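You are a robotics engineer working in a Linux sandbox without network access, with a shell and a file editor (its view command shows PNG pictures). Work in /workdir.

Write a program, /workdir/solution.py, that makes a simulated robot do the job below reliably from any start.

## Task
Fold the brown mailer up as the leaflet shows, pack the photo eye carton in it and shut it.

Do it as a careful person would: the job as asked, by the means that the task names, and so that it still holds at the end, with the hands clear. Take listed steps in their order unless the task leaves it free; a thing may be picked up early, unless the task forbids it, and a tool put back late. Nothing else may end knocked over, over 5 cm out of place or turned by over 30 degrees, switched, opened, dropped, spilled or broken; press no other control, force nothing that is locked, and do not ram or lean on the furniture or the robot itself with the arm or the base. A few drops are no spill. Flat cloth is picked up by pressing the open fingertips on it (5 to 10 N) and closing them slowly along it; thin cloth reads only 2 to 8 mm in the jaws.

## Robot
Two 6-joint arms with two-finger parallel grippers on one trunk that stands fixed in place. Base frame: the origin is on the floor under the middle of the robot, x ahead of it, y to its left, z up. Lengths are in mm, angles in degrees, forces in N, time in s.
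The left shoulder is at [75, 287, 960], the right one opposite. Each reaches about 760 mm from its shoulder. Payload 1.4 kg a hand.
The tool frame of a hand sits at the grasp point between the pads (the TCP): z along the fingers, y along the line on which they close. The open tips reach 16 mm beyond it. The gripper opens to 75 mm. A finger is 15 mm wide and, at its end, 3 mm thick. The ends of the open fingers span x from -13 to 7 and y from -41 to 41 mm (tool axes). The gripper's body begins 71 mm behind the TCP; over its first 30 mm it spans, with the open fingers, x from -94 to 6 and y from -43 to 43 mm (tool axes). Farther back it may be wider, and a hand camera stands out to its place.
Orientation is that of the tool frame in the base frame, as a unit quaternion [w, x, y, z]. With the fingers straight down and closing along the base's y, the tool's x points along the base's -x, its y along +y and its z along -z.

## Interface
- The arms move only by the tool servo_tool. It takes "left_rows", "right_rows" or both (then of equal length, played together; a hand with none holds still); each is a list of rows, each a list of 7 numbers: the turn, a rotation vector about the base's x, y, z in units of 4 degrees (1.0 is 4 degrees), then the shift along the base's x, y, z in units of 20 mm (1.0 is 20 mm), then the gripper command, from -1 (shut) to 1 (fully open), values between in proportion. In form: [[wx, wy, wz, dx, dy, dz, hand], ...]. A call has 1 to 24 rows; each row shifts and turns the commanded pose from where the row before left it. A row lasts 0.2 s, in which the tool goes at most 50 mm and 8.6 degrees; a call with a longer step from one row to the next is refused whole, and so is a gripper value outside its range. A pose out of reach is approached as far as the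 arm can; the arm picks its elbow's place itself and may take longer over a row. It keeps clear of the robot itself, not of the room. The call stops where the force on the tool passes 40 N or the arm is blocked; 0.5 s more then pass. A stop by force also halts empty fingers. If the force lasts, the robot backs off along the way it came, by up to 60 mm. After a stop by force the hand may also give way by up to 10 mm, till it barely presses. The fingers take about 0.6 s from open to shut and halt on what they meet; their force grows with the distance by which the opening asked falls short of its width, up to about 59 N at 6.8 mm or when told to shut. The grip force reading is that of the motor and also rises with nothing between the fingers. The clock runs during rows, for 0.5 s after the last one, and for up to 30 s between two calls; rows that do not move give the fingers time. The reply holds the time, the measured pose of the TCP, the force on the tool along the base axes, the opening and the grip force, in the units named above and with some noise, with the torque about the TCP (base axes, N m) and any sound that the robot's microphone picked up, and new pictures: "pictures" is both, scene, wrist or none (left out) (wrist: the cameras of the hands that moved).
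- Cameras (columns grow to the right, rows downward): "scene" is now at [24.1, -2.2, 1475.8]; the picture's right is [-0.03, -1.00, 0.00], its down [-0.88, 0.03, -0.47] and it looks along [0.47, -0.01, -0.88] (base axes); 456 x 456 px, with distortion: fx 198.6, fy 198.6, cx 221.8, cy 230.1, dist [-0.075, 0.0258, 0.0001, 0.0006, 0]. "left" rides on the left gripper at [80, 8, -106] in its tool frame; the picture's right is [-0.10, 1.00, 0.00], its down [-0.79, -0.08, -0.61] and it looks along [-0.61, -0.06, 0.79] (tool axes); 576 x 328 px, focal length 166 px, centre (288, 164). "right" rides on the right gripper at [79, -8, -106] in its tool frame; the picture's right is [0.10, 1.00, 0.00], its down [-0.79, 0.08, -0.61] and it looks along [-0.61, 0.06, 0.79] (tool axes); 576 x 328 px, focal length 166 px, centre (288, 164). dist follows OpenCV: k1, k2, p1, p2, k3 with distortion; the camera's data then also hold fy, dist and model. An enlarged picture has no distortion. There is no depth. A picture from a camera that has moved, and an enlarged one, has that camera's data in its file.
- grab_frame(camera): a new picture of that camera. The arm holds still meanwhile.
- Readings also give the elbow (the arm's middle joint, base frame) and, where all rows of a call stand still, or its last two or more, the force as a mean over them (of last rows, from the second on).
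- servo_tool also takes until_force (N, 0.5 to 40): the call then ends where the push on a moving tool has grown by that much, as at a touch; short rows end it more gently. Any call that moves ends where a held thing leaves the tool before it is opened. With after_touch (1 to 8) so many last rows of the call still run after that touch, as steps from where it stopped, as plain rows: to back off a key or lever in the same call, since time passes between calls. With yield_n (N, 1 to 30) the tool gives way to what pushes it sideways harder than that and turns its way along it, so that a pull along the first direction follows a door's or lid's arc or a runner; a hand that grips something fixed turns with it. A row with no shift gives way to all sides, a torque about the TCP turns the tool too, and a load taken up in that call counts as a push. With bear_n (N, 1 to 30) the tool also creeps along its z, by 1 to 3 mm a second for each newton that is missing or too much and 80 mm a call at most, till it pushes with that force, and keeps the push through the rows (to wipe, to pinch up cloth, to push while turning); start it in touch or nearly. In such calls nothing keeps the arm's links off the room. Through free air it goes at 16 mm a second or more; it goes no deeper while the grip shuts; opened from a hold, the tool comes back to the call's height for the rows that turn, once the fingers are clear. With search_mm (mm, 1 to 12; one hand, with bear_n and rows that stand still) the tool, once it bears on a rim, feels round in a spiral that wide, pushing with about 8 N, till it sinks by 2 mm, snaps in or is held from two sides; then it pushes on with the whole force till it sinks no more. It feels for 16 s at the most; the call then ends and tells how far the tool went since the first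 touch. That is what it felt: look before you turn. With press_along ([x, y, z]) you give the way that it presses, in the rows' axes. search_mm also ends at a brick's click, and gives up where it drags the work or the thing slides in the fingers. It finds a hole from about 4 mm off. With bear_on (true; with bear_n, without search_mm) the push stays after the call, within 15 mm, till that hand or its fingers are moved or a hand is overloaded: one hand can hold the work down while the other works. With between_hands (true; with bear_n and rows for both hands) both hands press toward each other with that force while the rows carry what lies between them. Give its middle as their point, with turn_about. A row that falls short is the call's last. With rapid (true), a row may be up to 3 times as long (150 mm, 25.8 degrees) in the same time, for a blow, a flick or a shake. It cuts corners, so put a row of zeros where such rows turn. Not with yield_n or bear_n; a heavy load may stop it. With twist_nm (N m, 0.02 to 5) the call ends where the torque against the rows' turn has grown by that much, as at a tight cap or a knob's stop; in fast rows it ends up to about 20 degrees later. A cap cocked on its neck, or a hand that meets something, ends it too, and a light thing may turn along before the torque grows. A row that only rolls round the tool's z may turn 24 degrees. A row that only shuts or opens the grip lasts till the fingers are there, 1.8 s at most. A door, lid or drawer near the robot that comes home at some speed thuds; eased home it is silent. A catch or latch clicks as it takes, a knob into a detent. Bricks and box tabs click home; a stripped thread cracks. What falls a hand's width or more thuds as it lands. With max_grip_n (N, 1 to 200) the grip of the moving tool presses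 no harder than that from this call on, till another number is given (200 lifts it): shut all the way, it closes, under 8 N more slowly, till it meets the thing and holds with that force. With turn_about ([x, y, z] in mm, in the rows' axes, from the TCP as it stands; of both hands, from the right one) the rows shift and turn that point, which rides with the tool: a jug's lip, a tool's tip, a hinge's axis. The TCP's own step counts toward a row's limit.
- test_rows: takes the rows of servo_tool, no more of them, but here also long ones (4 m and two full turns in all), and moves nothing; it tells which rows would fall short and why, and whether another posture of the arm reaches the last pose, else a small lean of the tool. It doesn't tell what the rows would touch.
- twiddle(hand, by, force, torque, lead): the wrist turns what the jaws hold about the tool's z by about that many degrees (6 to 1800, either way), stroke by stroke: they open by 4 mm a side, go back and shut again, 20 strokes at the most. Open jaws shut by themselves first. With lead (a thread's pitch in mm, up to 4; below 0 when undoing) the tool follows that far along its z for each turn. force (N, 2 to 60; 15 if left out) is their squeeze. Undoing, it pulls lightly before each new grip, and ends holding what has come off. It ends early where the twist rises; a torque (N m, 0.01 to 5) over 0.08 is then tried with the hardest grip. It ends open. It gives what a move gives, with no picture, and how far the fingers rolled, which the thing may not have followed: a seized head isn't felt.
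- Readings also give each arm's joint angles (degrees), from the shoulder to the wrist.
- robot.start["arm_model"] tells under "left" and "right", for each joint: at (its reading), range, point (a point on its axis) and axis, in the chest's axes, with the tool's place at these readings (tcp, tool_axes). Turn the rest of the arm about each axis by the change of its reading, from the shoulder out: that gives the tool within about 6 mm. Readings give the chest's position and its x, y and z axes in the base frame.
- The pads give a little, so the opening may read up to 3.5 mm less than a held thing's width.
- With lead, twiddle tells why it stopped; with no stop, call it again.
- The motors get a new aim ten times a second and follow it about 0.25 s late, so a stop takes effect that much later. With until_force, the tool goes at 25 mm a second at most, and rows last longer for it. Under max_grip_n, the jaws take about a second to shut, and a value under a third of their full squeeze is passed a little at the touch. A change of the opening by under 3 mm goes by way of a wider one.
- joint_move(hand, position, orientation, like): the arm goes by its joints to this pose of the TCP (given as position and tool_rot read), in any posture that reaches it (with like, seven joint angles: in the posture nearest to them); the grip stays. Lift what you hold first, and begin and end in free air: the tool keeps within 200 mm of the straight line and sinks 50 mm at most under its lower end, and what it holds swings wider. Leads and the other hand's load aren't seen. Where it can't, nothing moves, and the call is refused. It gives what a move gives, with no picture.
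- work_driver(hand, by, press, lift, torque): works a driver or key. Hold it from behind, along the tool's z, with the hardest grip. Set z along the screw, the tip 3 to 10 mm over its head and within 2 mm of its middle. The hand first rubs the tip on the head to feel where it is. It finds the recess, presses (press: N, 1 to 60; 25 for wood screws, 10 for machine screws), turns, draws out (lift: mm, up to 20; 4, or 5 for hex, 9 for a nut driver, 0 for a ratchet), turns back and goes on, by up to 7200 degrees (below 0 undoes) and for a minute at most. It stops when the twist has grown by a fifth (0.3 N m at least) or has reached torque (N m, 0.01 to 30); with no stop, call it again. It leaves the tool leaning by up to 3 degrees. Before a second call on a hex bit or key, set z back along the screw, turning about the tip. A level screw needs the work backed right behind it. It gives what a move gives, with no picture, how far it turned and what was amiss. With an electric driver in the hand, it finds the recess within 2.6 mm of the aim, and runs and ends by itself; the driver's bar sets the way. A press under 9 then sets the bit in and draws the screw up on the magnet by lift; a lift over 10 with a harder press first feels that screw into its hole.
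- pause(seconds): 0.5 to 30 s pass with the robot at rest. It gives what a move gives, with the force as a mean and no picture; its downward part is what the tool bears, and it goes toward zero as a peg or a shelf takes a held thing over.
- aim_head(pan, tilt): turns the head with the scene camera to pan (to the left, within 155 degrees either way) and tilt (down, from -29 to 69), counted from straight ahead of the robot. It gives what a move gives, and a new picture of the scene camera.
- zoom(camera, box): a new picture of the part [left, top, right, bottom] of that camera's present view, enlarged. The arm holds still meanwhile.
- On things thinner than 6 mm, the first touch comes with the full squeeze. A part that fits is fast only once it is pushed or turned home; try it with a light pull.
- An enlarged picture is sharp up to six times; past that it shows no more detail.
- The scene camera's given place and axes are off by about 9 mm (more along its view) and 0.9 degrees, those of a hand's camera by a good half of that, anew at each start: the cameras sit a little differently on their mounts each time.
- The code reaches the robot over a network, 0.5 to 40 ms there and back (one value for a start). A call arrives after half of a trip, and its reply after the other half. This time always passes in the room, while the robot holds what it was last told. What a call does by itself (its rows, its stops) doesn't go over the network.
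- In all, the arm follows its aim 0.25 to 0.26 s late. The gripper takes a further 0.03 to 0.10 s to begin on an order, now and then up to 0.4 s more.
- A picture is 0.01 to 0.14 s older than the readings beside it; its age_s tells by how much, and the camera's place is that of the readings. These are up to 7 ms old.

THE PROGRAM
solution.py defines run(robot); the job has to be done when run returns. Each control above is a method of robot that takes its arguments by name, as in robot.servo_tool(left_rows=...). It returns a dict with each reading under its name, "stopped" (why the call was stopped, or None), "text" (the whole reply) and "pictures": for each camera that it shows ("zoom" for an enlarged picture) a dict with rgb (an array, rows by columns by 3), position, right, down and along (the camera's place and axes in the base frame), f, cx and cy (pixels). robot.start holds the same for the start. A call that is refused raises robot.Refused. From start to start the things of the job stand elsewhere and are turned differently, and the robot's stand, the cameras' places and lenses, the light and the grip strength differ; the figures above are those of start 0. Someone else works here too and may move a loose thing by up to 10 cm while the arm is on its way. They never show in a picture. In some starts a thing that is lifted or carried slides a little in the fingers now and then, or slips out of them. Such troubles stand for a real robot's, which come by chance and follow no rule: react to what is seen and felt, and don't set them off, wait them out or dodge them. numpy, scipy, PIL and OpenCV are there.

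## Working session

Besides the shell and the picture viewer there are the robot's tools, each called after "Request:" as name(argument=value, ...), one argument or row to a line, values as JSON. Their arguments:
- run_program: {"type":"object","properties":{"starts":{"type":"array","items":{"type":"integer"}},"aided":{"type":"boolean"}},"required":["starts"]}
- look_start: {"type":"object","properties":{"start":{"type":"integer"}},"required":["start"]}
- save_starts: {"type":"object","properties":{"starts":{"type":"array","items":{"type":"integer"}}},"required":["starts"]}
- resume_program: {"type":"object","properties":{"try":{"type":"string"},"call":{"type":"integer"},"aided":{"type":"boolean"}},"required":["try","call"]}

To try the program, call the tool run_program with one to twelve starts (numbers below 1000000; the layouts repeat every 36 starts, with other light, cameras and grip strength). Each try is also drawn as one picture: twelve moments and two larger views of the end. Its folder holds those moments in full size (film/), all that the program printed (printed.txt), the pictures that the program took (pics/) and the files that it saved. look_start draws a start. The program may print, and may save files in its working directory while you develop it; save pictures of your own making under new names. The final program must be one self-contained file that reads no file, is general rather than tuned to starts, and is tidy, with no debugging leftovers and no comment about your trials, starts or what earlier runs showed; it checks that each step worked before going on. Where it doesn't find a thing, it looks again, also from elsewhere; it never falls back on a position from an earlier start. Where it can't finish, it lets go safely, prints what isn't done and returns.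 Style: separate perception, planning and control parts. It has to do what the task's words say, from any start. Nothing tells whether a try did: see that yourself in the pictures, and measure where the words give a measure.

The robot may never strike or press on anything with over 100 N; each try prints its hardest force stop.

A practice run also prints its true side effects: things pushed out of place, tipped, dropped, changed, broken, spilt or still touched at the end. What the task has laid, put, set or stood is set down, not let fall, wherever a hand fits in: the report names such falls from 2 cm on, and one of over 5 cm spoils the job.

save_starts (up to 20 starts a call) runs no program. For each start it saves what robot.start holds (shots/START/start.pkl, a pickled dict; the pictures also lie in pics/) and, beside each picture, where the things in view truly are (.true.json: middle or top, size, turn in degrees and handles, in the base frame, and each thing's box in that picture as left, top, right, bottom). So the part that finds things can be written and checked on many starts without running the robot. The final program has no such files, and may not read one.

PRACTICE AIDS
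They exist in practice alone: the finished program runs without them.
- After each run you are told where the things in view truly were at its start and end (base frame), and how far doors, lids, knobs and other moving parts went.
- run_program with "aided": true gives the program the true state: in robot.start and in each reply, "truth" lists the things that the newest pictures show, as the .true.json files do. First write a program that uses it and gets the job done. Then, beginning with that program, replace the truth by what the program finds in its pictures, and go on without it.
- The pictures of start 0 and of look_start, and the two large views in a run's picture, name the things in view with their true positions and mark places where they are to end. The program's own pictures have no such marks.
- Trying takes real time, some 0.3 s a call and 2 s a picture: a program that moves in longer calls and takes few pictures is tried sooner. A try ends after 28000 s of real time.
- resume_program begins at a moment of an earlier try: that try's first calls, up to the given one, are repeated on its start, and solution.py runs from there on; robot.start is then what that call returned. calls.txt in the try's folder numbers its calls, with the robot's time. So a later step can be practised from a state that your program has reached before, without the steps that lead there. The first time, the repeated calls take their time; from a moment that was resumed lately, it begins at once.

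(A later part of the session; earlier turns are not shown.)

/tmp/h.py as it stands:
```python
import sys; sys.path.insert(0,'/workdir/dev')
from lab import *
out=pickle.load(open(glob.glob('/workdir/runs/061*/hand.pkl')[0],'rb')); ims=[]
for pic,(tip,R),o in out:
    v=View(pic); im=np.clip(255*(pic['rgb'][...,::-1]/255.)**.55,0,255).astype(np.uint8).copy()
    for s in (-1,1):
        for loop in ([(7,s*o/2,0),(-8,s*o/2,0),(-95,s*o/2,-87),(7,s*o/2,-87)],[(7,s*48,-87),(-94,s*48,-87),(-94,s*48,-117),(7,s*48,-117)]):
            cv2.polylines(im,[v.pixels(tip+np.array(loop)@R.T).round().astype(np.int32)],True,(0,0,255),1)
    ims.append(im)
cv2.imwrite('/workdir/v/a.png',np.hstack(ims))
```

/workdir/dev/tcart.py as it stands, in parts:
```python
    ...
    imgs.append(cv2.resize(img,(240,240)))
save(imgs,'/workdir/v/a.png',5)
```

```bash
cd /workdir
ls runs/134_start21 && ls runs/134_start21/pics | tail -30 && tail -60 runs/134_start21/calls.txt | cut -c1-160
```

```text
calls.txt
film
film.png
pics
printed.txt
solution.py
555_zoom.json
555_zoom.png
565_zoom.json
565_zoom.png
586_zoom.json
586_zoom.png
587_zoom.json
587_zoom.png
588_zoom.json
588_zoom.png
589_zoom.json
589_zoom.png
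590_zoom.json
590_zoom.png
600_zoom.json
600_zoom.png
621_zoom.json
621_zoom.png
622_zoom.json
622_zoom.png
623_zoom.json
623_zoom.png
624_zoom.json
624_zoom.png
625_zoom.json
625_zoom.png
633_zoom.json
633_zoom.png
655_zoom.json
655_zoom.png
542 912.3 s servo_tool
543 913.0 s servo_tool
544 914.2 s servo_tool
545 915.9 s servo_tool
546 917.9 s pause
547 917.9 s zoom
548 923.6 s servo_tool
549 925.3 s servo_tool
550 926.0 s servo_tool
551 926.8 s servo_tool
552 927.5 s servo_tool
553 928.5 s servo_tool
554 929.2 s servo_tool
555 929.9 s servo_tool
556 930.6 s servo_tool
557 931.4 s servo_tool
558 932.1 s servo_tool
559 932.9 s servo_tool
560 933.6 s servo_tool
561 934.3 s servo_tool
562 936.1 s servo_tool
563 938.8 s servo_tool
564 942.5 s servo_tool
565 944.3 s servo_tool
566 946.2 s servo_tool
567 948.6 s servo_tool
568 948.6 s zoom
569 949.5 s zoom
570 949.6 s zoom
571 950.0 s zoom
572 951.2 s zoom
573 956.4 s servo_tool
574 957.1 s servo_tool
575 957.9 s servo_tool
576 958.6 s servo_tool
577 959.7 s servo_tool
578 961.4 s servo_tool
579 963.5 s pause
580 963.5 s zoom
581 969.1 s servo_tool
582 970.9 s servo_tool
583 971.6 s servo_tool
584 972.3 s servo_tool
585 973.1 s servo_tool
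586 973.8 s servo_tool
587 974.5 s servo_tool
588 975.3 s servo_tool
589 976.0 s servo_tool
590 976.7 s servo_tool
591 977.5 s servo_tool
592 978.2 s servo_tool
593 979.0 s servo_tool
594 979.7 s servo_tool
595 981.4 s servo_tool
596 984.2 s servo_tool
597 987.7 s servo_tool
598 989.5 s servo_tool
599 991.4 s servo_tool
600 993.7 s servo_tool
601 993.8 s zoom
```

View /workdir/runs/134_start21/film.png

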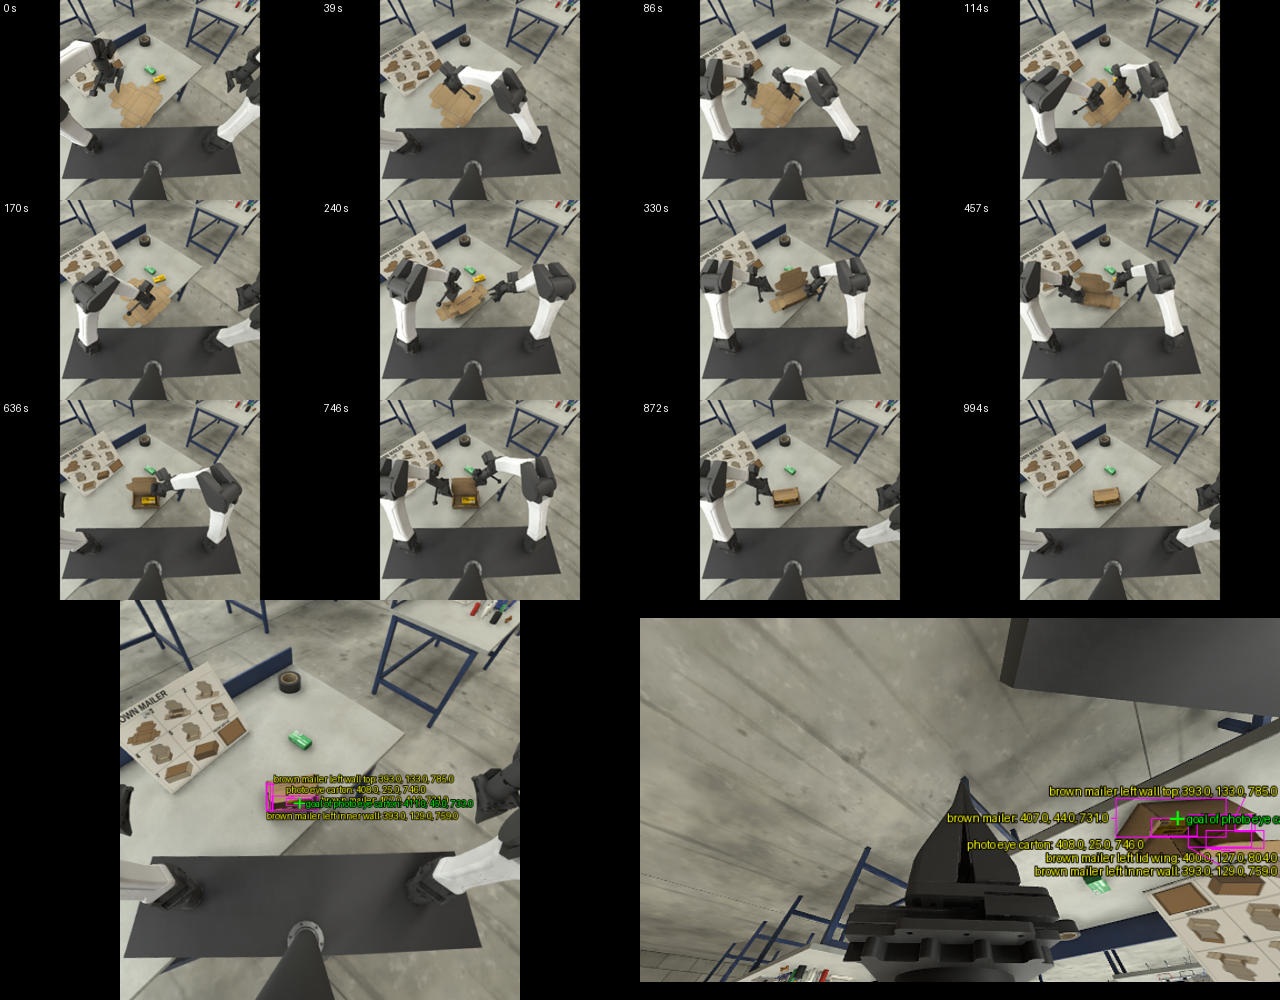

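```bash
cd /workdir && ls runs/134_start21/pics/*.png | tail -42 | xargs -n1 basename | tr '\n' ' '; grep -n zoom runs/134_start21/calls.txt | tail -42 | tr '\n' ';'; cat > dev/mont.py <<'EOF'
import sys, cv2, numpy as np, glob
run=sys.argv[1]; size=400
ims=[]
for n in sys.argv[2:]:
    f=glob.glob(f'/workdir/runs/{run}/pics/{int(n):03d}_*.png')[0]
    im=cv2.imread(f); s=size/max(im.shape[:2]); im=cv2.resize(im,None,fx=s,fy=s,interpolation=cv2.INTER_AREA)
    c=np.zeros((size,size,3),np.uint8); c[:im.shape[0],:im.shape[1]]=im
    cv2.putText(c,n,(5,20),0,0.7,(0,255,255),2); ims.append(c)
cols=min(4,len(ims))
while len(ims)%cols: ims.append(np.zeros((size,size,3),np.uint8))
cv2.imwrite('/workdir/v/a.png',np.vstack([np.hstack(ims[i:i+cols]) for i in range(0,len(ims),cols)]))
EOF
```

```text
349_zoom.png 350_zoom.png 352_right.png 359_zoom.png 360_zoom.png 363_right.png 370_zoom.png 371_zoom.png 377_right.png 388_zoom.png 398_zoom.png 399_zoom.png 400_zoom.png 411_zoom.png 412_zoom.png 423_zoom.png 434_zoom.png 438_zoom.png 448_zoom.png 449_zoom.png 462_zoom.png 473_zoom.png 488_zoom.png 551_zoom.png 552_zoom.png 553_zoom.png 554_zoom.png 555_zoom.png 565_zoom.png 586_zoom.png 587_zoom.png 588_zoom.png 589_zoom.png 590_zoom.png 600_zoom.png 621_zoom.png 622_zoom.png 623_zoom.png 624_zoom.png 625_zoom.png 633_zoom.png 655_zoom.png 297:297 530.8 s zoom;301:301 540.8 s zoom;305:305 547.5 s zoom;306:306 547.8 s zoom;307:307 547.9 s zoom;316:316 567.5 s zoom;317:317 567.6 s zoom;326:326 583.9 s zoom;327:327 584.1 s zoom;343:343 605.7 s zoom;353:353 626.3 s zoom;354:354 626.6 s zoom;355:355 626.8 s zoom;365:365 641.5 s zoom;366:366 641.8 s zoom;377:377 664.6 s zoom;387:387 685.7 s zoom;391:391 693.6 s zoom;400:400 706.8 s zoom;401:401 707.2 s zoom;414:414 731.5 s zoom;424:424 753.6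 s zoom;438:438 785.9 s zoom;500:500 855.9 s zoom;501:501 856.6 s zoom;502:502 856.8 s zoom;503:503 857.2 s zoom;504:504 858.9 s zoom;513:513 872.0 s zoom;534:534 902.5 s zoom;535:535 903.2 s zoom;536:536 903.4 s zoom;537:537 903.8 s zoom;538:538 904.8 s zoom;547:547 917.9 s zoom;568:568 948.6 s zoom;569:569 949.5 s zoom;570:570 949.6 s zoom;571:571 950.0 s zoom;572:572 951.2 s zoom;580:580 963.5 s zoom;601:601 993.8 s zoom;
```

```bash
cd /workdir && grep -n "^def \|^[A-Z_]* = " src/e_strokes.py && sed -n '/^WALL_HOLD/,$p' src/e_strokes.py
```

```text
11:SCOOP_GRIP = Grip(62, -82, 15, -1)
12:HOLD_GRIP = {'left': Grip(48, -82, 36, 1), 'right': Grip(62, -82, 36, 1)}
13:LID_HINGE = vec(12, 55.3, 54.4)
14:TUCK_SLANT = 33
17:def stroke(hand, *goals, **manner):
21:def load(force=(0, 0, 0), moment=(0, 0, 0), arm=(0, 0, 0)):
25:def leaning(toward_x, toward_y, heading):
31:def at(tip, lean, opening=0, force=(0, 0, 0)):
35:def on_panel(name, angles, spot):
40:def pinch(name, angles, spot, slant, side, opening=0):
49:def moved(goal, *shift):
53:def drawn_back(goal, distance):
57:def partway(start, end, share):
62:def swung(goal, rot, pivot):
66:def mirror(goal):
71:def to_world(goal, place, hand):
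76:def to_own(goal, place, hand):
81:def placed(strokes, place):
87:def hand_gap(goal, points):
97:def hold_down(hand, spot, lean, force=18, height=80):
103:def let_up(hand, spot, lean):
107:def front_grip(grip, angle, down=0, opening=0, back=0):
112:def take_front(hand, grip, angle):
118:def pinch_anew(hand, grip, angle):
125:def leave_front(hand, grip, angle=90):
131:def carry(hand, hold, route):
137:SCOOP_HOLD = (30, -30), (22, 8, 0)
138:PITCH_HOLD = (40, 86), (27, 25, 25)
139:FLOOR_HOLD = (38, 15), (28, -7, 0)
142:def scoop_front(grip=SCOOP_GRIP, tilt=35):
163:def pitch_floor(grip, top=88):
181:BACK_ROWS = np.array([row for row in np.vstack([RIM[:, :3], GRID]) if hangs_on(NAMES[int(row[0])], 'back')])
182:WALL_LEANS = {'back': ((18, 22, -35), (5, 2, -30)), 'front': ((20, -20, -40), (22, -10, -25))}
185:def clear_of_back(goal, angle, way):
195:def behind_back(angle, radius, lean, moment):
201:def against_holder(grip, rows, hand='left', speed=10):
210:def push_back_over(grip, start):
227:def crush_wall(hand, wall, tip, presses, meanwhile=()):
244:def crush_back(grip, tip):
262:def before_front(angle, force=0.0, radius=46, gap=5):
267:def push_front_over(grip):
278:def crush_front(tip):
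289:def fold_ears(hand, front_ear=-10, height=25):
313:def roll_box(holder, grip, top=52):
326:def raise_side(hand):
337:def by_finger(tip, lean, opening=75, finger=-1):
343:def stand_lid_up(hand):
355:def astride(x, z, opening, down=0.0, inward=0.0, tilt=0, y=-6):
360:def bend_side_in(hand):
369:def regain_side(hand):
379:def roll_side_in(hand):
385:def squeeze_side(hand, height):
391:def rub_side_down(hand, grip, height):
399:def leave_side(hand, height=20):
405:def press_side_top(hand, force=14):
412:WALL_HOLD = {'left': at((89, 15, 57), (33, -5, -90)), 'right': at((84, 16, 60), (30, -14, 0))}
415:def hold_wall(hand, force=24):
423:def leave_wall(hand):
429:def bend_wing(hand, lid, top=95):
447:def crush_wing(hand, lid, rest=47):
466:def bend_flap(hand, lid, start=0, tool=68, back=-52, fore=10):
487:def over_lid(rear, tilt, opening, force=(0, 0, 0)):
494:def lower_lid(hand, start, flap):
523:def lid_hold(goal):
530:def on_lid(tilt, radius, hand_tilt, opening, force):
535:def enter_flap(hand, now, end=71):
541:def release_flap(hand, now):
547:def reach_lid(hand, tilt, radius=74):
552:def press_lid(hand, radius=74):
559:def raised(goal, height, opening=None):
563:def grip_carton(grip, width, via):
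571:def way_into_tray(drop):
576:def lower_carton(way, drop, width):
582:def leave_carton(drop, way=()):
WALL_HOLD = {'left': at((89, 15, 57), (33, -5, -90)), 'right': at((84, 16, 60), (30, -14, 0))}


def hold_wall(hand, force=24):
    """Hold the tray down by the top of a side wall."""
    hold = WALL_HOLD[hand]
    yield stroke(hand, moved(hold, 90, -30, 70), moved(hold, 45, -20, 50), moved(hold, 0, 0, 10), settle=1)
    yield stroke(hand, hold, speed=4)
    yield stroke(hand, hold._replace(force=load((-0.12 * force, 0, -force))))


def leave_wall(hand):
    hold = WALL_HOLD[hand]
    yield stroke(hand, hold, moved(hold, 0, 0, 13), speed=8)
    yield stroke(hand, moved(hold, 45, -20, 50), moved(hold, 90, -30, 70))


def bend_wing(hand, lid, top=95):
    """Pinch the wing and turn it forward."""
    axis = -panel_poses(lid)['lid'][0][:, 1] * crease_length('right wing')

    def held(angle, opening=0, back=0, moment=0.0):
        goal = pinch('right wing', {**lid, 'right wing': angle}, (109.4, 178), 45, -1, opening)
        return drawn_back(goal, back)._replace(force=load(moment=axis * moment))

    yield stroke(hand, moved(held(0, 50, 30), 45, 0, 0), held(0, 50, 30), speed=25, settle=2)
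    yield stroke(hand, held(0, 50), speed=10)
    yield stroke(hand, held(0))
    yield stroke(hand, held(15, moment=1), held(30, moment=0.6),
                 *[held(a, moment=0.45) for a in np.linspace(30, top, 8)[1:]], speed=5, spin=4)
    rest = 0.58 * top
    yield stroke(hand, *[held(a) for a in np.linspace(top, rest, 4)[1:]])
    yield stroke(hand, held(rest, 16), held(rest, 16, 45), speed=12)


def crush_wing(hand, lid, rest=47):
    """Straddle lid and wing and squeeze them flat, so that the wing will spring back to square."""
    rot = panel_poses(lid)['lid'][0]

    def around(angle, force=0.0, radius=34, out=0, gap=16, width=None):
        opening = (width or radius * sin(angle)) + gap
        goal = pinch('lid', lid, (92.4 + radius * cos(angle) + out, 178), -45, -1, opening)
        return Goal(goal.tip + rot[:, 2] * (opening / 2 - gap), goal.rot, opening,
                    load(rot @ vec(-sin(angle), 0, cos(angle)) * 0.65 * force))

    start = min(rest - 12, 65)
    yield stroke(hand, moved(around(start, out=22), 0, 0, 12), around(start, out=22), settle=2)
    yield stroke(hand, around(start), around((start + 90) / 2, 1.5, 31), around(90, 2.5, 30), speed=6)
    yield stroke(hand, around(115, 3, 32, gap=14), around(135, 3, 35, gap=9), speed=6)
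    yield stroke(hand, around(150, 1, 35, gap=4), *[around(180, 0, 29, gap=1.5, width=6)._replace(opening=3)] * 2, speed=4)
    yield stroke(hand, around(150, gap=6), around(130, gap=10), around(110), around(90), around(70), speed=6)
    yield stroke(hand, around(70, out=35), speed=15)


def bend_flap(hand, lid, start=0, tool=68, back=-52, fore=10):
    """Pinch the flap, turn it forward, and swing the lid back beneath it to fold it further."""
    def held(tilt, turned, opening=0, out=0, moment=0.0, pull=0.0):
        angles = {'back': lid['back'], 'lid': tilt + 90 - lid['back'], 'flap': turned - tilt}
        goal = drawn_back(pinch('flap', angles, (12, 245.7), -38, -1, opening), out)
        return goal._replace(force=load((0, pull * cos(tilt), pull * sin(tilt)), 154 * moment * EX))

    tilt = lid['back'] + lid['lid'] - 90
    first = tilt + start
    yield stroke(hand, moved(held(tilt, first, 56, 10), 110, 0, 0), held(tilt, first, 56, 10), settle=2)
    yield stroke(hand, held(tilt, first, 56), speed=10)
    yield stroke(hand, held(tilt, first))
    turns = [held(tilt, t, moment=1 if t < 20 else 0.5) for t in (15, 30, 43, 55, tool) if t > first or t == tool]
    yield stroke(hand, *turns, speed=5, spin=4)
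    yield stroke(hand, held(tilt - 14, tool, moment=0.5, pull=2),
                 *[held(t, tool, moment=0.6, pull=1.5) for t in np.linspace(-28, back, 3)], speed=6)
    yield stroke(hand, *[held(t, tool, moment=0.3) for t in np.linspace(back, fore, 6)[1:]], speed=8)
    yield stroke(hand, held(0, 60))
    yield stroke(hand, held(0, 60, 20), held(0, 60, 20, 45), speed=12)


def over_lid(rear, tilt, opening, force=(0, 0, 0)):
    """The open hand across lid and flap, with its rear finger on this spot of the lid."""
    rot = turn(EX, tilt)
    return Goal(rear + rot @ vec(0, -opening / 2, 7 * sin(TUCK_SLANT)),
                rot @ axes(-vec(sin(TUCK_SLANT), 0, cos(TUCK_SLANT)), EX), opening, load(force))


def lower_lid(hand, start, flap):
    """Bring the lid down with the rear finger and curl the flap under it with the front one."""
    def lid_frame(tilt, back=91):
        rot, shift = panel_poses({'back': back, 'lid': tilt + 90 - back})['lid']
        return rot, shift + rot @ vec(LID_HINGE[0], 218.7, 0)

    def pushing(tilt, hand_tilt=0, force=0.0, back=91):
        rot, crease = lid_frame(tilt, back)
        return over_lid(crease + rot @ vec(0, -33, -HALF), hand_tilt, 75, rot[:, 2] * force)

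    def curling(tilt, angle, rear, radius, inward):
        rot, crease = lid_frame(tilt)
        rear = crease + rot @ vec(0, -rear, -HALF)
        span = rear - crease - rot @ turn(EX, angle) @ vec(0, radius, -HALF)
        return over_lid(rear, bearing(span[1:]), np.linalg.norm(span), (0, inward, -0.8))

    if start < 38:
        first = pushing(max(start, 0), back=85)
        yield stroke(hand, moved(first, 0, 10, 50), moved(first, 0, 8, 0), settle=1.5)
        for row in (10, 0, 0.3), (20, 0, 0.5), (35, 0, 0.8), (47, -2, 1), (58, -5, 1):
            if row[0] > start:
                yield stroke(hand, pushing(*row), track=7 if row[0] < 40 else 5)
    else:
        first = curling(start, flap, 33, 37, 0)._replace(force=NO_FORCE)
        yield stroke(hand, moved(first, 90, 0, 50), moved(first, 0, 0, 40), moved(first, 0, 0, 8), settle=1.5)
    yield stroke(hand, curling(58, min(flap, 70), 33, 37, 0), curling(58, 75, 34, 36, 0.3), curling(59, 92, 35, 35, 0.8),
                 curling(60, 110, 36, 35, 1), track=4)


def lid_hold(goal):
    """For a hand across the lid: the lid's tilt, the rear finger's radius and the hand's tilt."""
    hand_tilt = bearing(-goal.rot[1:, 1])
    arm = goal.tip - over_lid(LID_HINGE, hand_tilt, goal.opening).tip
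    return bearing((arm[2], -arm[1])) + 1.2, np.hypot(*arm[1:]), hand_tilt


def on_lid(tilt, radius, hand_tilt, opening, force):
    return over_lid(LID_HINGE + radius * vec(0, -sin(tilt - 1.2), cos(tilt - 1.2)), hand_tilt, opening,
                    force * vec(0, -cos(tilt), -sin(tilt)))


def enter_flap(hand, now, end=71):
    tilt, radius, hand_tilt = lid_hold(now)
    yield stroke(hand, *[on_lid(tilt + (end - tilt) * s, radius, hand_tilt + (end - tilt) * s, now.opening, 1.2)
                         for s in (0.5, 1)], track=3)


def release_flap(hand, now):
    tilt, radius, hand_tilt = lid_hold(now)
    yield stroke(hand, on_lid(tilt + 1, radius, hand_tilt - 8, now.opening + 8, 1.3),
                 on_lid(tilt + 3, radius, hand_tilt - 20, now.opening + 22, 1.5), on_lid(tilt + 7, radius, 2, 68, 1.5), track=4)


def reach_lid(hand, tilt, radius=74):
    above = moved(on_lid(tilt, radius, 0, 68, 0), 0, 0, 10)
    yield stroke(hand, moved(above, 120, 0, 70), moved(above, 20, 0, 45), above, settle=1.5)


def press_lid(hand, radius=74):
    yield stroke(hand, on_lid(86, radius, 0, 68, 2), on_lid(93, radius, 0, 68, 3), track=4)
    shut = on_lid(90, radius, 0, 68, 0)
    yield stroke(hand, shut, moved(shut, 0, 0, 20), speed=4)
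    yield stroke(hand, moved(shut, 40, 0, 80), moved(shut, 170, 0, 90))


def raised(goal, height, opening=None):
    return moved(goal, 0, 0, height)._replace(opening=goal.opening if opening is None else opening)


def grip_carton(grip, width, via):
    """Pick the carton up and carry it low over the table; these strokes are in the base frame."""
    yield stroke('right', raised(grip, 35), settle=2)
    yield stroke('right', grip, speed=8)
    yield stroke('right', *[raised(grip, 0, width - 6)] * 2)
    yield stroke('right', raised(grip, 35, width - 6), raised(via, 0, width - 6), speed=15)


def way_into_tray(drop):
    """From beside the tray, well in front of the lid, to above the carton's place in it."""
    return [moved(drop, 165, -25, 70), moved(drop, 0, -25, 70), raised(drop, 62)]


def lower_carton(way, drop, width):
    yield stroke('right', *[raised(goal, 0, width - 6) for goal in (*way, raised(drop, 55))], speed=15, settle=2.5)
    yield stroke('right', raised(drop, 14, width - 6), speed=10)
    yield stroke('right', raised(drop, 0, width - 6)._replace(force=load(-4 * EZ)), speed=4)


def leave_carton(drop, way=()):
    yield stroke('right', raised(drop, 1))
    yield stroke('right', raised(drop, 62), *way, speed=15)
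```

```bash
cd /workdir && python3 dev/mont.py 134_start21 388 400 412 423 434 449 462 473 488 551 565 586 && sed -n 436,502p runs/134_start21/calls.txt | tr '\n' ';' | sed 's/ s servo_tool//g'
```

```text
436 781.4;437 785.9;438 785.9 s zoom;439 792.1;440 794.0;441 794.9;442 795.6;443 796.3;444 797.0;445 798.0;446 798.7;447 799.5;448 800.2;449 800.9;450 801.7;451 802.4;452 803.1;453 803.9;454 804.6;455 805.4;456 806.1;457 806.8;458 807.6;459 808.3;460 809.0;461 810.3;462 811.5;463 812.8;464 814.0;465 815.3;466 816.0;467 817.3;468 818.0;469 819.2;470 820.0;471 821.2;472 822.3;473 823.0;474 823.8;475 824.6;476 825.3;477 826.1;478 826.8;479 828.0;480 829.3;481 830.5;482 831.3;483 832.5;484 833.8;485 835.0;486 835.8;487 837.0;488 837.7;489 838.5;490 839.2;491 840.1;492 840.9;493 841.6;494 843.6;495 846.3;496 849.7;497 851.6;498 853.5;499 855.9;500 855.9 s zoom;501 856.6 s zoom;502 856.8 s zoom;
```

View /workdir/v/a.png

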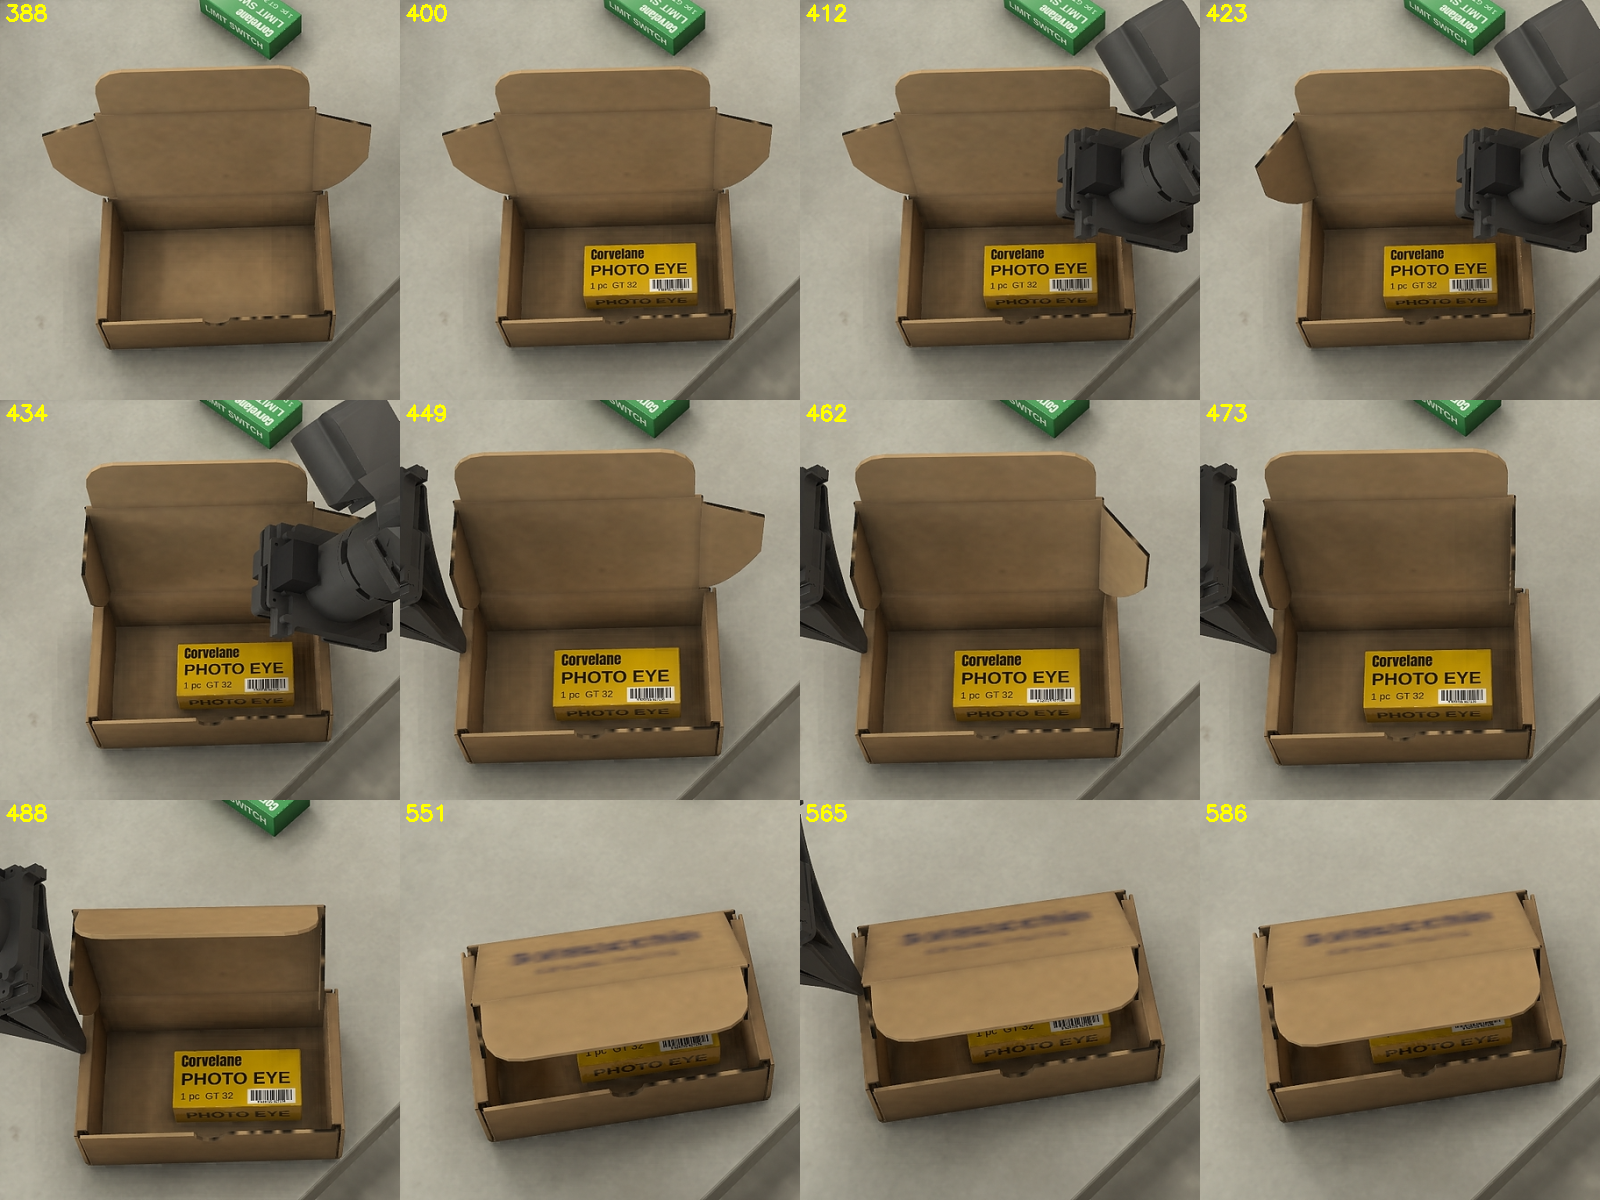

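```bash
cd /workdir && cat dev/h.py && cat src/g_ctl.py
```

```text
"""dev harness: logs estimates against the truth, saves looks and states"""
import sys,pickle,glob,os,time,builtins,traceback
sys.path.insert(0,'/workdir/dev')
import sol
from sol import *
np.set_printoptions(precision=1,suppress=True,linewidth=220)
_f=[]
def print(*a,**k):
    if not _f: _f.append(open('log.txt','w') if os.getcwd()!='/workdir' else sys.stdout)
    builtins.print(*a,**k,file=_f[0],flush=True)
sol.print=print
TN={'left outer wall':'left outer','left wall top':'left top','left inner wall':'left inner','right outer wall':'right outer','right wall top':'right top','right inner wall':'right inner','front wall':'front','back wall':'back','lid':'lid','tuck flap':'flap','left lid wing':'left wing','right lid wing':'right wing','left front ear':'left front ear','right front ear':'right front ear','left back ear':'left back ear','right back ear':'right back ear'}
AB=dict(zip(TN.values(),'Lo Lt Li Ro Rt Ri F B lid flap Lw Rw LF RF LB RB'.split()))
def truth(r): return {t['name']:t for t in r.get('truth',[])}
def tangles(r):
    T=truth(r); return {a:T['brown mailer '+k]['now'] for k,a in TN.items() if 'brown mailer '+k in T}
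def tplace(r):
    T=truth(r); m=T.get('brown mailer')
    if m is None: return None
    A=[(0,0)];B=[m['centre'][:2]]
    for k,v in(('left outer wall',(-93,0)),('right outer wall',(93,0)),('front wall',(0,-56.5)),('back wall',(0,56.5))):
        t=T.get('brown mailer '+k)
        if t: A.append(v);B.append(t['pivot'][:2])
    A=np.array(A,float);B=np.array(B,float); a=A-A.mean(0);b=B-B.mean(0)
    y=np.radians(m['yaw']); s=(a[:,0]*b[:,1]-a[:,1]*b[:,0]).sum()+4000*np.sin(y); c=(a*b).sum()+4000*np.cos(y)
    yaw=np.degrees(np.arctan2(s,c)); return Place(*(B.mean(0)-turn(EZ,yaw)[:2,:2]@A.mean(0)),yaw)
def extra(r): return [l for l in r['text'].split('\n') if not l.startswith(('left_','right_','chest','head','time','left joints','right joints','stops so far'))]
class S: zoom=None; job=None; gauge=None; n=0; last=None; view=None; share=[]; t0=time.time(); verbose=(); peek=(); step=''; stop=None; keep=True; angles={}
class Rob:
    def __init__(s,robot): s._r=robot; s.start=robot.start; s.Refused=robot.Refused
    def __getattr__(s,k):
        f=getattr(s._r,k)
        def g(**a):
            r=f(**a); S.n+=1; S.last=r; S.angles.update(tangles(r))
            if k=='servo_tool':
                e=extra(r)
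                for h in HANDS:
                    push=np.linalg.norm(r[h+'_ft_force']); key=S.step+':'+h[0]
                    if push>32: S.force[key]=max(S.force.get(key,0),round(push))
                if (r['stopped'] or e) and 'left the tool' not in (r['stopped'] or ''): print(f'   #{S.n} !',*[x[:110] for x in e or [r['stopped']]])
            return r
        return g
def gauged(P):
    if P is None or S.gauge is None: return P
    a,b=S.gauge; return Place(*b.world(a.local(P.origin))[:2],P.yaw-a.yaw+b.yaw)
_blank=Job.find_blank
def find_blank(s):
    r=_blank(s)
    if r and tplace(S.last): S.gauge=(tplace(S.last),s.mailer.place)
    return r
Job.find_blank=find_blank
_fit=sol.measure_mailer
def fit(view,*a):
    r=_fit(view,*a); S.share.append(r[1])
    if len(S.share)==1: S.view=view; S.zoom0=S.zoom
    return r
sol.measure_mailer=fit
_scene=Eyes.scene
def scene(s,*a,**k):
    v=_scene(s,*a,**k); S.zoom=S.last; return v
Eyes.scene=scene
_look=Job.look
def look(s,expected=None,doubtful=(),search=False,**k):
    S.share=[]; start=s.mailer
    try: _look(s,expected,doubtful,search,**k)
    finally:
        P=gauged(tplace(S.last)); A=tangles(S.last); m=s.mailer; t=''
        if P: t=f'err{P.local(m.place.origin)[:2]}{wrap(m.place.yaw-P.yaw):.1f} mv{start.place.local(P.origin)[:2].round()}{wrap(P.yaw-start.place.yaw):.0f} '
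        names=[n for n in NAMES[1:] if n in doubtful or n in (expected or ()) and not n.endswith(('top','inner')) or (n in A and abs(A[n]-m.angle(n))>(14 if 'ear' in n or n.endswith(('top','inner')) else 6))]
        t+=' '.join(f"{AB[n]}{m.angle(n):.0f}/{A[n]:.0f}" if n in A else f"{AB[n]}{m.angle(n):.0f}/?" for n in names)
        print(f'#{S.n} look',sys._getframe(1).f_code.co_name,' '.join(f'{x:.2f}' for x in S.share),t)
        if S.keep and S.view is not None:
            v=S.view; pic=S.zoom0['pictures']['zoom']
            pickle.dump(dict(n=S.n,pic={**pic,'rgb':cv2.imencode('.png',pic['rgb'])[1]},position=v.position,rot=v.rot,hidden=np.packbits(v.hidden),start=(start.place.values(),start.angles),expected=expected,doubtful=doubtful,search=search,true=(P and P.values(),A),est=(m.place.values(),m.angles),step=S.step,who=sys._getframe(1).f_code.co_name),open('looks.pkl','ab'))
Job.look=look
def peek(tag=''):
    j=S.job; r=S.last
    try: j.eyes.scene(j.mailer.bent({'back':60}).points(),10)
    except Exception as e: print('peek failed',e)
    A=tangles(S.last); P=gauged(tplace(S.last)); M=j.mailer.place; T=truth(S.last)
    w=[T['brown mailer '+k]['centre'] for k in ('tuck flap','lid','right lid wing','left lid wing') if 'brown mailer '+k in T]
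    if 'back' not in A and w and P: c=tplace(S.last).local(w[0]); A['back']=bearing((c[1]-56.5,c[2]-1.5))
    return ' '.join(f'{AB[k]}={v:.0f}' for k,v in A.items() if abs(v)>1.5 and (not S.only or AB[k] in S.only))+(f' dM{M.local(P.origin)[:2]}{wrap(P.yaw-M.yaw):.0f}' if P else '')
S.only=(); S.fine=False
_play=Hands.play
def play(s,strokes):
    if S.fine and S.step in S.peek: strokes=[it._replace(paths={h:[g]}) for it in strokes for h,gs in it.paths.items() for g in gs]
    for it in strokes:
        _play(s,[it])
        if S.step in S.verbose or S.step in S.peek:
            h=next(iter(it.paths)); M=S.job.mailer.place; p,R=s.pose(h); g=s.goal[h]; f=vec(SIGN[h],1,1); n=S.n
            print(f' #{n}',h[0],M.local(p)*f,'e',(p-g.tip)@M.rot*f,f'{np.linalg.norm(to_rotvec(R@g.rot.T)):.0f}d o{s.opening(h):.1f} g{s.reply[h+"_grasp_force"]:.0f} f{np.linalg.norm(s.reply[h+"_ft_force"]):.0f}',peek() if S.step in S.peek and not it.settle else '')
Hands.play=play
_send=Hands.send
def send(s,steps):
    try: _send(s,steps)
    except Failure:
        if S.job.mailer:
            M=S.job.mailer.place
            for h in HANDS: f=vec(SIGN[h],1,1); print('   stop',h[0],M.local(s.tip(h))*f,'F',np.array(s.reply[h+'_ft_force'])@M.rot*f,'q',s.joints(h).round(),'in',sys._getframe(1).f_code.co_name)
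        raise
Hands.send=send
_track=Hands.track
def track(s,hand,goals,step,*a):
    _track(s,hand,goals,step,*a); S.terr.append(np.linalg.norm(s.tip(hand)-s.goal[hand].tip))
S.terr=[]; S.force={}
Hands.track=track
def save(j):
    r=j.hands.robot; j.hands.robot=j.eyes.robot=None
    try: pickle.dump((j,S.gauge,S.angles),open(f'state{S.n}.pkl','wb'))
    finally: j.hands.robot=j.eyes.robot=r
_attempt=Job.attempt
class Halt(Exception): pass
def attempt(s,text,step,*a,**k):
    S.step=step+''.join('_'+x[0] for x in a)
    if S.step==S.stop: raise Halt
    save(s); print(f'== #{S.n} {S.step} t{time.time()-S.t0:.0f}')
    if S.tries: k['tries']=S.tries
    return _attempt(s,text,step,*a,**k)
S.tries=None
Job.attempt=attempt
_places=Planner.places
def places(s,start,cartons):
    r=_places(s,start,cartons); print('places',f'd{s.edge.offset:.0f}',len(cartons),*[f'{n[:2]}({p.origin[0]:.0f},{p.origin[1]:.0f},{p.yaw:.0f})' for n,p in r[0].items()],f'{r[1]:.1f}'); return r
Planner.places=places
_carton=sol.find_carton
def carton(view,mask,floor=0.0,last=None):
    c,miss=_carton(view,mask,floor,last); T=truth(S.last).get('photo eye carton')
    if mask is not view.green:
        t=''
        if c and T:
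            P=gauged(Place(*T['centre'][:2],T['yaw'])); t=f"err{P.local(c.place.origin)[:2]}{wrap(c.place.yaw-P.yaw,180):.0f} z{T['centre'][2]-730:.0f} tilt{T['tilt']}"
        print(f'#{S.n} carton',sys._getframe(1).f_code.co_name,c and c.place.values().round(),c and c.size[2],f'{miss:.1f}',t)
    return c,miss
sol.find_carton=carton
_transfer=Planner.transfer
def transfer(s,c,m):
    r=_transfer(s,c,m); print('transfer',f'{r[2]:.1f} back',-r[1].rot[:,2]@m.place.rot,'x',r[1].rot[:,0]@m.place.rot); return r
Planner.transfer=transfer
def go(robot,run=None,n=0,**k):
    for a,b in k.items(): setattr(S,a,b)
    rob=Rob(robot); S.n=n; S.last=robot.start
    if run:
        j,S.gauge,S.angles=pickle.load(open(glob.glob(f'/workdir/runs/{run}/state{n}.pkl')[0],'rb')); j.hands.robot=j.eyes.robot=rob
        j.hands.__dict__.setdefault('adrift',set())
        if j.planner: j.planner.stages=Planner(j.planner.arms,None,None,None).stages
    else: j=Job(rob)
    S.job=j
    if 'prep' in k: k['prep'](j)
    try:
        j.work(); print('DONE',' '.join(f'{AB[k]}={v:.0f}' for k,v in S.angles.items()))
    except Halt: save(j); print(f'== #{S.n} halted')
    except Failure as f: save(j); print('GAVE UP',f,' '.join(f'{AB[k]}={v:.0f}' for k,v in S.angles.items()))
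    except Exception: print(traceback.format_exc()[-900:])
    print('track',np.array(S.terr).round().max(initial=0),*[f'{k}{v}' for k,v in S.force.items()])
    print(f'calls {S.n} real {time.time()-S.t0:.0f}s cpu {time.process_time():.0f}s sim {j.hands.reply["time"]:.0f}s')
def pick(robot,*cands,**common):
    def gap(c):
        j=pickle.load(open(glob.glob(f'/workdir/runs/{c[0]}/state{c[1]}.pkl')[0],'rb'))[0]
        return abs(j.hands.reply['time']-robot.start['time'])+sum(np.abs(np.array(j.hands.reply[h+'_position'])-robot.start[h+'_position']).sum() for h in HANDS)
    c=min(cands,key=gap); go(robot,c[0],c[1],**{**common,**c[2]})
def load_job(robot,run,n,**k):
    for a,b in k.items(): setattr(S,a,b)
    rob=Rob(robot); S.n=n; S.last=robot.start
    j,S.gauge,S.angles=pickle.load(open(f'/workdir/runs/{run}/state{n}.pkl','rb')); j.hands.robot=j.eyes.robot=rob
    j.hands.__dict__.setdefault('adrift',set()); j.planner.stages=Planner(j.planner.arms,None,None,None).stages; S.job=j; S.step='x'; return j


# ----------------------------------------------------------------------------------- control

class Hands:
    """Moves the fingertips along true paths in spite of soft, sticky joints."""

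    def __init__(self, robot):
        self.robot, self.reply, self.clicks, self.adrift = robot, robot.start, 0, set()
        self.arms, self.command, self.goal, self.bias = {}, {}, {}, {}
        for hand in HANDS:
            points = robot.start['arm_model'][hand]['point']
            self.arms[hand] = Arm(hand, vec(*points[0][:2], points[1][2]) + robot.start['chest position'])
            self.restart(hand, self.opening(hand))

    def restart(self, hand, opening):
        """Take the present pose as the command, as the robot does at the start and after a stop."""
        self.command[hand] = *self.read_pose(hand), opening
        self.goal[hand] = Goal(*self.pose(hand), opening, NO_FORCE)
        self.bias[hand] = np.zeros(6)

    def read_pose(self, hand):
        w, x, y, z = self.reply[hand + '_tool_rot']
        rot = Rotation.from_quat([x, y, z, w]).as_matrix()
        return self.reply[hand + '_position'] + rot @ TIP, rot

    def joints(self, hand):
        """The joint readings, refined by the finer reading of the tip's place."""
        arm, q = self.arms[hand], np.delete(self.reply[hand + '_joint angles'], 2)
        levers = np.radians(arm.levers(q))
        return q + levers @ np.linalg.solve(levers.T @ levers + 4 * np.eye(3), self.read_pose(hand)[0] - arm.forward(q)[0])

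    def lead(self, hand):
        return self.arms[hand].inverse(*self.command[hand][:2])[0] - self.joints(hand)

    def pose(self, hand):
        return self.arms[hand].true_pose(self.joints(hand), self.lead(hand))

    def tip(self, hand):
        return self.pose(hand)[0]

    def opening(self, hand):
        return self.reply[hand + '_opening']

    def send(self, steps):
        """Play lists of (joint command, opening), one list for each hand and all of one length."""
        aims = [{hand: (*self.arms[hand].forward(np.clip(q, Arm.LOW + 0.5, Arm.HIGH - 0.5)), opening)
                 for hand, (q, opening) in zip(steps, step)} for step in zip(*steps.values())]
        while aims:
            aims = self.subdivide(aims)
            batch, aims = aims[:24], aims[24:]
            last, rows = dict(self.command), {hand + '_rows': [] for hand in batch[0]}
            for aim in batch:
                for hand in batch[0]:
                    rows[hand + '_rows'].append(self.row(last[hand], aim.get(hand, last[hand])))
                last.update(aim)
            self.reply = self.robot.servo_tool(**rows, pictures='none')
            self.command = last
            self.clicks += self.reply['text'].count('click')
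            slip = re.search(r'row (\d+).*left the tool', self.reply['stopped'] or '')
            self.adrift.update(HANDS if self.reply['stopped'] or 'would meet' in self.reply['text'] else ())
            if slip:
                # The stop has dropped both commands, so take them up again where they were.
                done = int(slip.group(1)) - 1
                aims = [{**last, **batch[done]}] + batch[done + 1:] + aims
                self.command = {hand: (*self.read_pose(hand), aims[0][hand][2]) for hand in HANDS}
            elif self.reply['stopped'] or 'would meet' in self.reply['text']:
                for hand in HANDS:
                    self.restart(hand, self.command[hand][2])
                raise Failure(self.reply['stopped']) if self.reply['stopped'] else TooNear('an arm came too near to the robot')

    def subdivide(self, aims):
        """The same way in steps that are short enough for a row."""
        last, way = dict(self.command), []
        for aim in aims:
            count = max(self.pieces(last[hand], end, 44.01, 8.01) for hand, end in aim.items())
            for s in np.arange(1, count + 1) / count:
                way.append({hand: (last[hand][0] + (tip - last[hand][0]) * s, blend(last[hand][1], rot, s),
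                                   last[hand][2] + (opening - last[hand][2]) * s)
                            for hand, (tip, rot, opening) in aim.items()})
            last.update(aim)
        return way

    @staticmethod
    def pieces(start, end, length, angle):
        return int(np.ceil(max(np.linalg.norm(end[0] - start[0]) / length,
                               np.linalg.norm(to_rotvec(end[1] @ start[1].T)) / angle, 1)))

    @staticmethod
    def row(start, end):
        shift = end[0] - end[1] @ TIP - start[0] + start[1] @ TIP
        return [*map(float, to_rotvec(end[1] @ start[1].T) / 4), *map(float, shift / 20),
                float(np.clip(end[2] / 37.5 - 1, -1, 1))]

    def follow(self, paths, speed=20, spin=6, bias=0.0):
        """Run through lists of goals; the command leads each joint by its friction and its load."""
        steps = {hand: [] for hand in paths}
        last = {hand: self.arms[hand].readings(*self.pose(hand))[0] for hand in paths}
        for index in range(max(map(len, paths.values()))):
            ends = {hand: path[min(index, len(path) - 1)] for hand, path in paths.items()}
            count = max(max(self.pieces(self.goal[hand], end, speed, spin),
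                            int(np.linalg.norm((end.force - self.goal[hand].force)[:3]) / 4))
                        for hand, end in ends.items())
            for hand, end in ends.items():
                arm = self.arms[hand]
                end = end._replace(force=arm.bearable(arm.readings(end.tip, end.rot)[0], end.force))
                for share in np.arange(1, count + 1) / count:
                    goal = partway(self.goal[hand], end, share)
                    q, _ = arm.readings(goal.tip, goal.rot)
                    lead = (arm.friction(q, goal.force) + Arm.PLAY) * np.tanh((q - last[hand]) / 0.12)
                    steps[hand].append((q + lead + arm.give(q, goal.force) + bias, goal.opening))
                    last[hand] = q
                self.goal[hand], self.bias[hand] = end, bias + np.zeros(6)
        self.send(steps)

    def track(self, hand, goals, step, reach=28):
        """Go through goals in short steps, leading the command by what the card has held back so far."""
        arm = self.arms[hand]
        for end in goals:
            start = self.goal[hand]
            count = max(self.pieces(start, end, step, step), int(abs(end.opening - start.opening) / 6))
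            for share in np.arange(1, count + 1) / count:
                goal = partway(start, end, share)
                self.follow({hand: [goal]}, bias=self.bias[hand])
                q = arm.readings(goal.tip, goal.rot)[0]
                bias = self.bias[hand] + 0.7 * (q - arm.readings(*self.pose(hand))[0])
                self.bias[hand] = bias * min(1, reach / np.linalg.norm(np.radians(bias) @ arm.levers(q)),
                                             0.25 * reach / np.abs(bias).max())
                if np.linalg.norm(self.tip(hand) - goal.tip) > reach:
                    raise Failure('the card does not give way')

    def anchor(self, hand):
        """Take the tip's present place as its goal; gives the pose that it truly has."""
        tip, rot = self.pose(hand)
        self.goal[hand], self.bias[hand] = self.goal[hand]._replace(tip=tip), np.zeros(6)
        return self.goal[hand]._replace(rot=rot)

    def settle(self, hand, tolerance, tries=4):
        """In free air, work off the error that the joints' friction has left."""
        arm, goal = self.arms[hand], self.goal[hand]
        for _ in range(tries):
            tip, rot = self.pose(hand)
            if np.linalg.norm(goal.tip - tip) < tolerance:
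                break
            q = self.joints(hand)
            missing = arm.readings(goal.tip, goal.rot)[0] - arm.readings(tip, rot)[0]
            lead, way, friction = self.lead(hand), np.sign(missing), arm.friction(q)
            start = np.where(lead * way > 0.6 * friction, np.minimum(lead * way, 1.5 * friction), 0.85 * friction)
            self.send({hand: [(q + np.where(np.abs(missing) > 0.08, missing + way * start, 0.5 * lead), goal.opening)]})

    def play(self, strokes):
        """Carry out strokes that are given in the base frame."""
        for item in strokes:
            hand, goals = next(iter(item.paths.items()))
            if item.track:
                self.track(hand, goals, item.track)
            else:
                self.follow(item.paths, item.speed, item.spin)
            if item.settle:
                self.settle(hand, item.settle)

    def hover(self, paths, *heights):
        self.follow({hand: [raised(goals[0], height)._replace(force=NO_FORCE) for height in heights]
                     for hand, goals in paths.items()}, speed=35, spin=8)

    def drag(self, paths):
        """Press down at the start of each path, slide along it, make up for the lag and lift off."""
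        self.follow({hand: [goals[0]._replace(force=share * goals[0].force * np.r_[EZ, 0, 0, 0]) for share in (0, 1)]
                     for hand, goals in paths.items()}, speed=8)
        self.follow(paths, speed=8, spin=3)
        for _ in range(2):
            self.follow({hand: [moved(self.goal[hand], *(goals[-1].tip - self.tip(hand)) * LEVEL)]
                         for hand, goals in paths.items()}, speed=5)
        rests = {hand: self.anchor(hand)._replace(force=NO_FORCE) for hand in paths}
        self.follow({hand: [rest, raised(rest, 15), raised(rest, 80)] for hand, rest in rests.items()})

    def park(self, *hands):
        paths = {hand: [PARK[hand]] for hand in hands if np.linalg.norm(self.goal[hand].tip - PARK[hand].tip) > 1}
        if paths:
            self.follow(paths, speed=35, spin=8)
        for hand in sorted(self.adrift.intersection(hands)):
            # A stop leaves the robot's command uncertain; a move to an absolute pose sets it again.
            tip, rot, _ = self.command[hand]
            self.reply = self.robot.joint_move(hand=hand, position=list(map(float, tip - rot @ TIP)),
                                               orientation=list(map(float, np.roll(Rotation.from_matrix(rot).as_quat(), 1))),
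                                               like=list(map(float, self.reply[hand + '_joint angles'])))
            self.adrift.remove(hand)

    def wait(self, seconds):
        self.reply = self.robot.pause(seconds=seconds)

    def back_off(self, hand, shift=None):
        """Let go of whatever the hand holds or presses, and draw it back: along its fingers, or by a shift."""
        now = Goal(*self.pose(hand), self.command[hand][2], NO_FORCE)
        if np.linalg.norm(now.tip - PARK[hand].tip) > 30:
            loose = now._replace(opening=min(self.opening(hand) + 14, 75) if self.opening(hand) > 1 else 0)
            away = drawn_back(loose, np.clip((TABLE + 100 - now.tip[2]) / max(-now.rot[2, 2], 0.5), 35, 110))
            self.follow({hand: [now, loose, loose, moved(loose, *shift) if shift else away]}, speed=12)


class Eyes:
    """Takes the pictures, and corrects the poses that their cameras report."""

    def __init__(self, robot, hands):
        self.robot, self.hands = robot, hands
        self.whole, self.correction = View(robot.start['pictures']['scene']), np.zeros(6)

    def aim(self, pan, tilt):
        self.whole = View(self.robot.aim_head(pan=pan, tilt=tilt)['pictures']['scene'])

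    def learn(self, change):
        self.correction = self.correction + (change.reshape(2, 3) @ self.whole.rot).ravel()

    def scene(self, points, margin):
        """An enlarged picture of the scene camera that holds these points."""
        pixels, size = self.whole.pixels(points), vec(*self.whole.light.shape[::-1])
        margin *= self.whole.focal[0] / self.whole.depth(points.mean(0))
        half = min(np.ptp(pixels, axis=0).max() / 2 + margin, size.min() / 2)
        middle = np.clip((pixels.min(0) + pixels.max(0)) / 2, half, size - half)
        box = [int(v) for v in (*(middle - half), *(middle + half))]
        view = View(self.robot.zoom(camera='scene', box=box)['pictures']['zoom'])
        view.nudge((self.correction.reshape(2, 3) @ self.whole.rot.T).ravel())
        for hand, arm in self.hands.arms.items():
            centres, radii = arm.spheres(self.hands.joints(hand) + arm.errors[:6])
            view.hide(centres[:14] + arm.errors[12:15], radii[:14])
        return view

    def wrist(self, hand):
        """A picture of the hand's camera, and the camera's nominal pose on the tool."""
        view, hands = View(self.robot.grab_frame(camera=hand)['pictures'][hand]), self.hands
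        tip, rot = hands.read_pose(hand)
        mount = (view.position - tip) @ rot, rot.T @ view.rot
        view.position, view.rot = hands.arms[hand].camera_pose(hands.joints(hand), hands.lead(hand), mount)
        return view, mount
```

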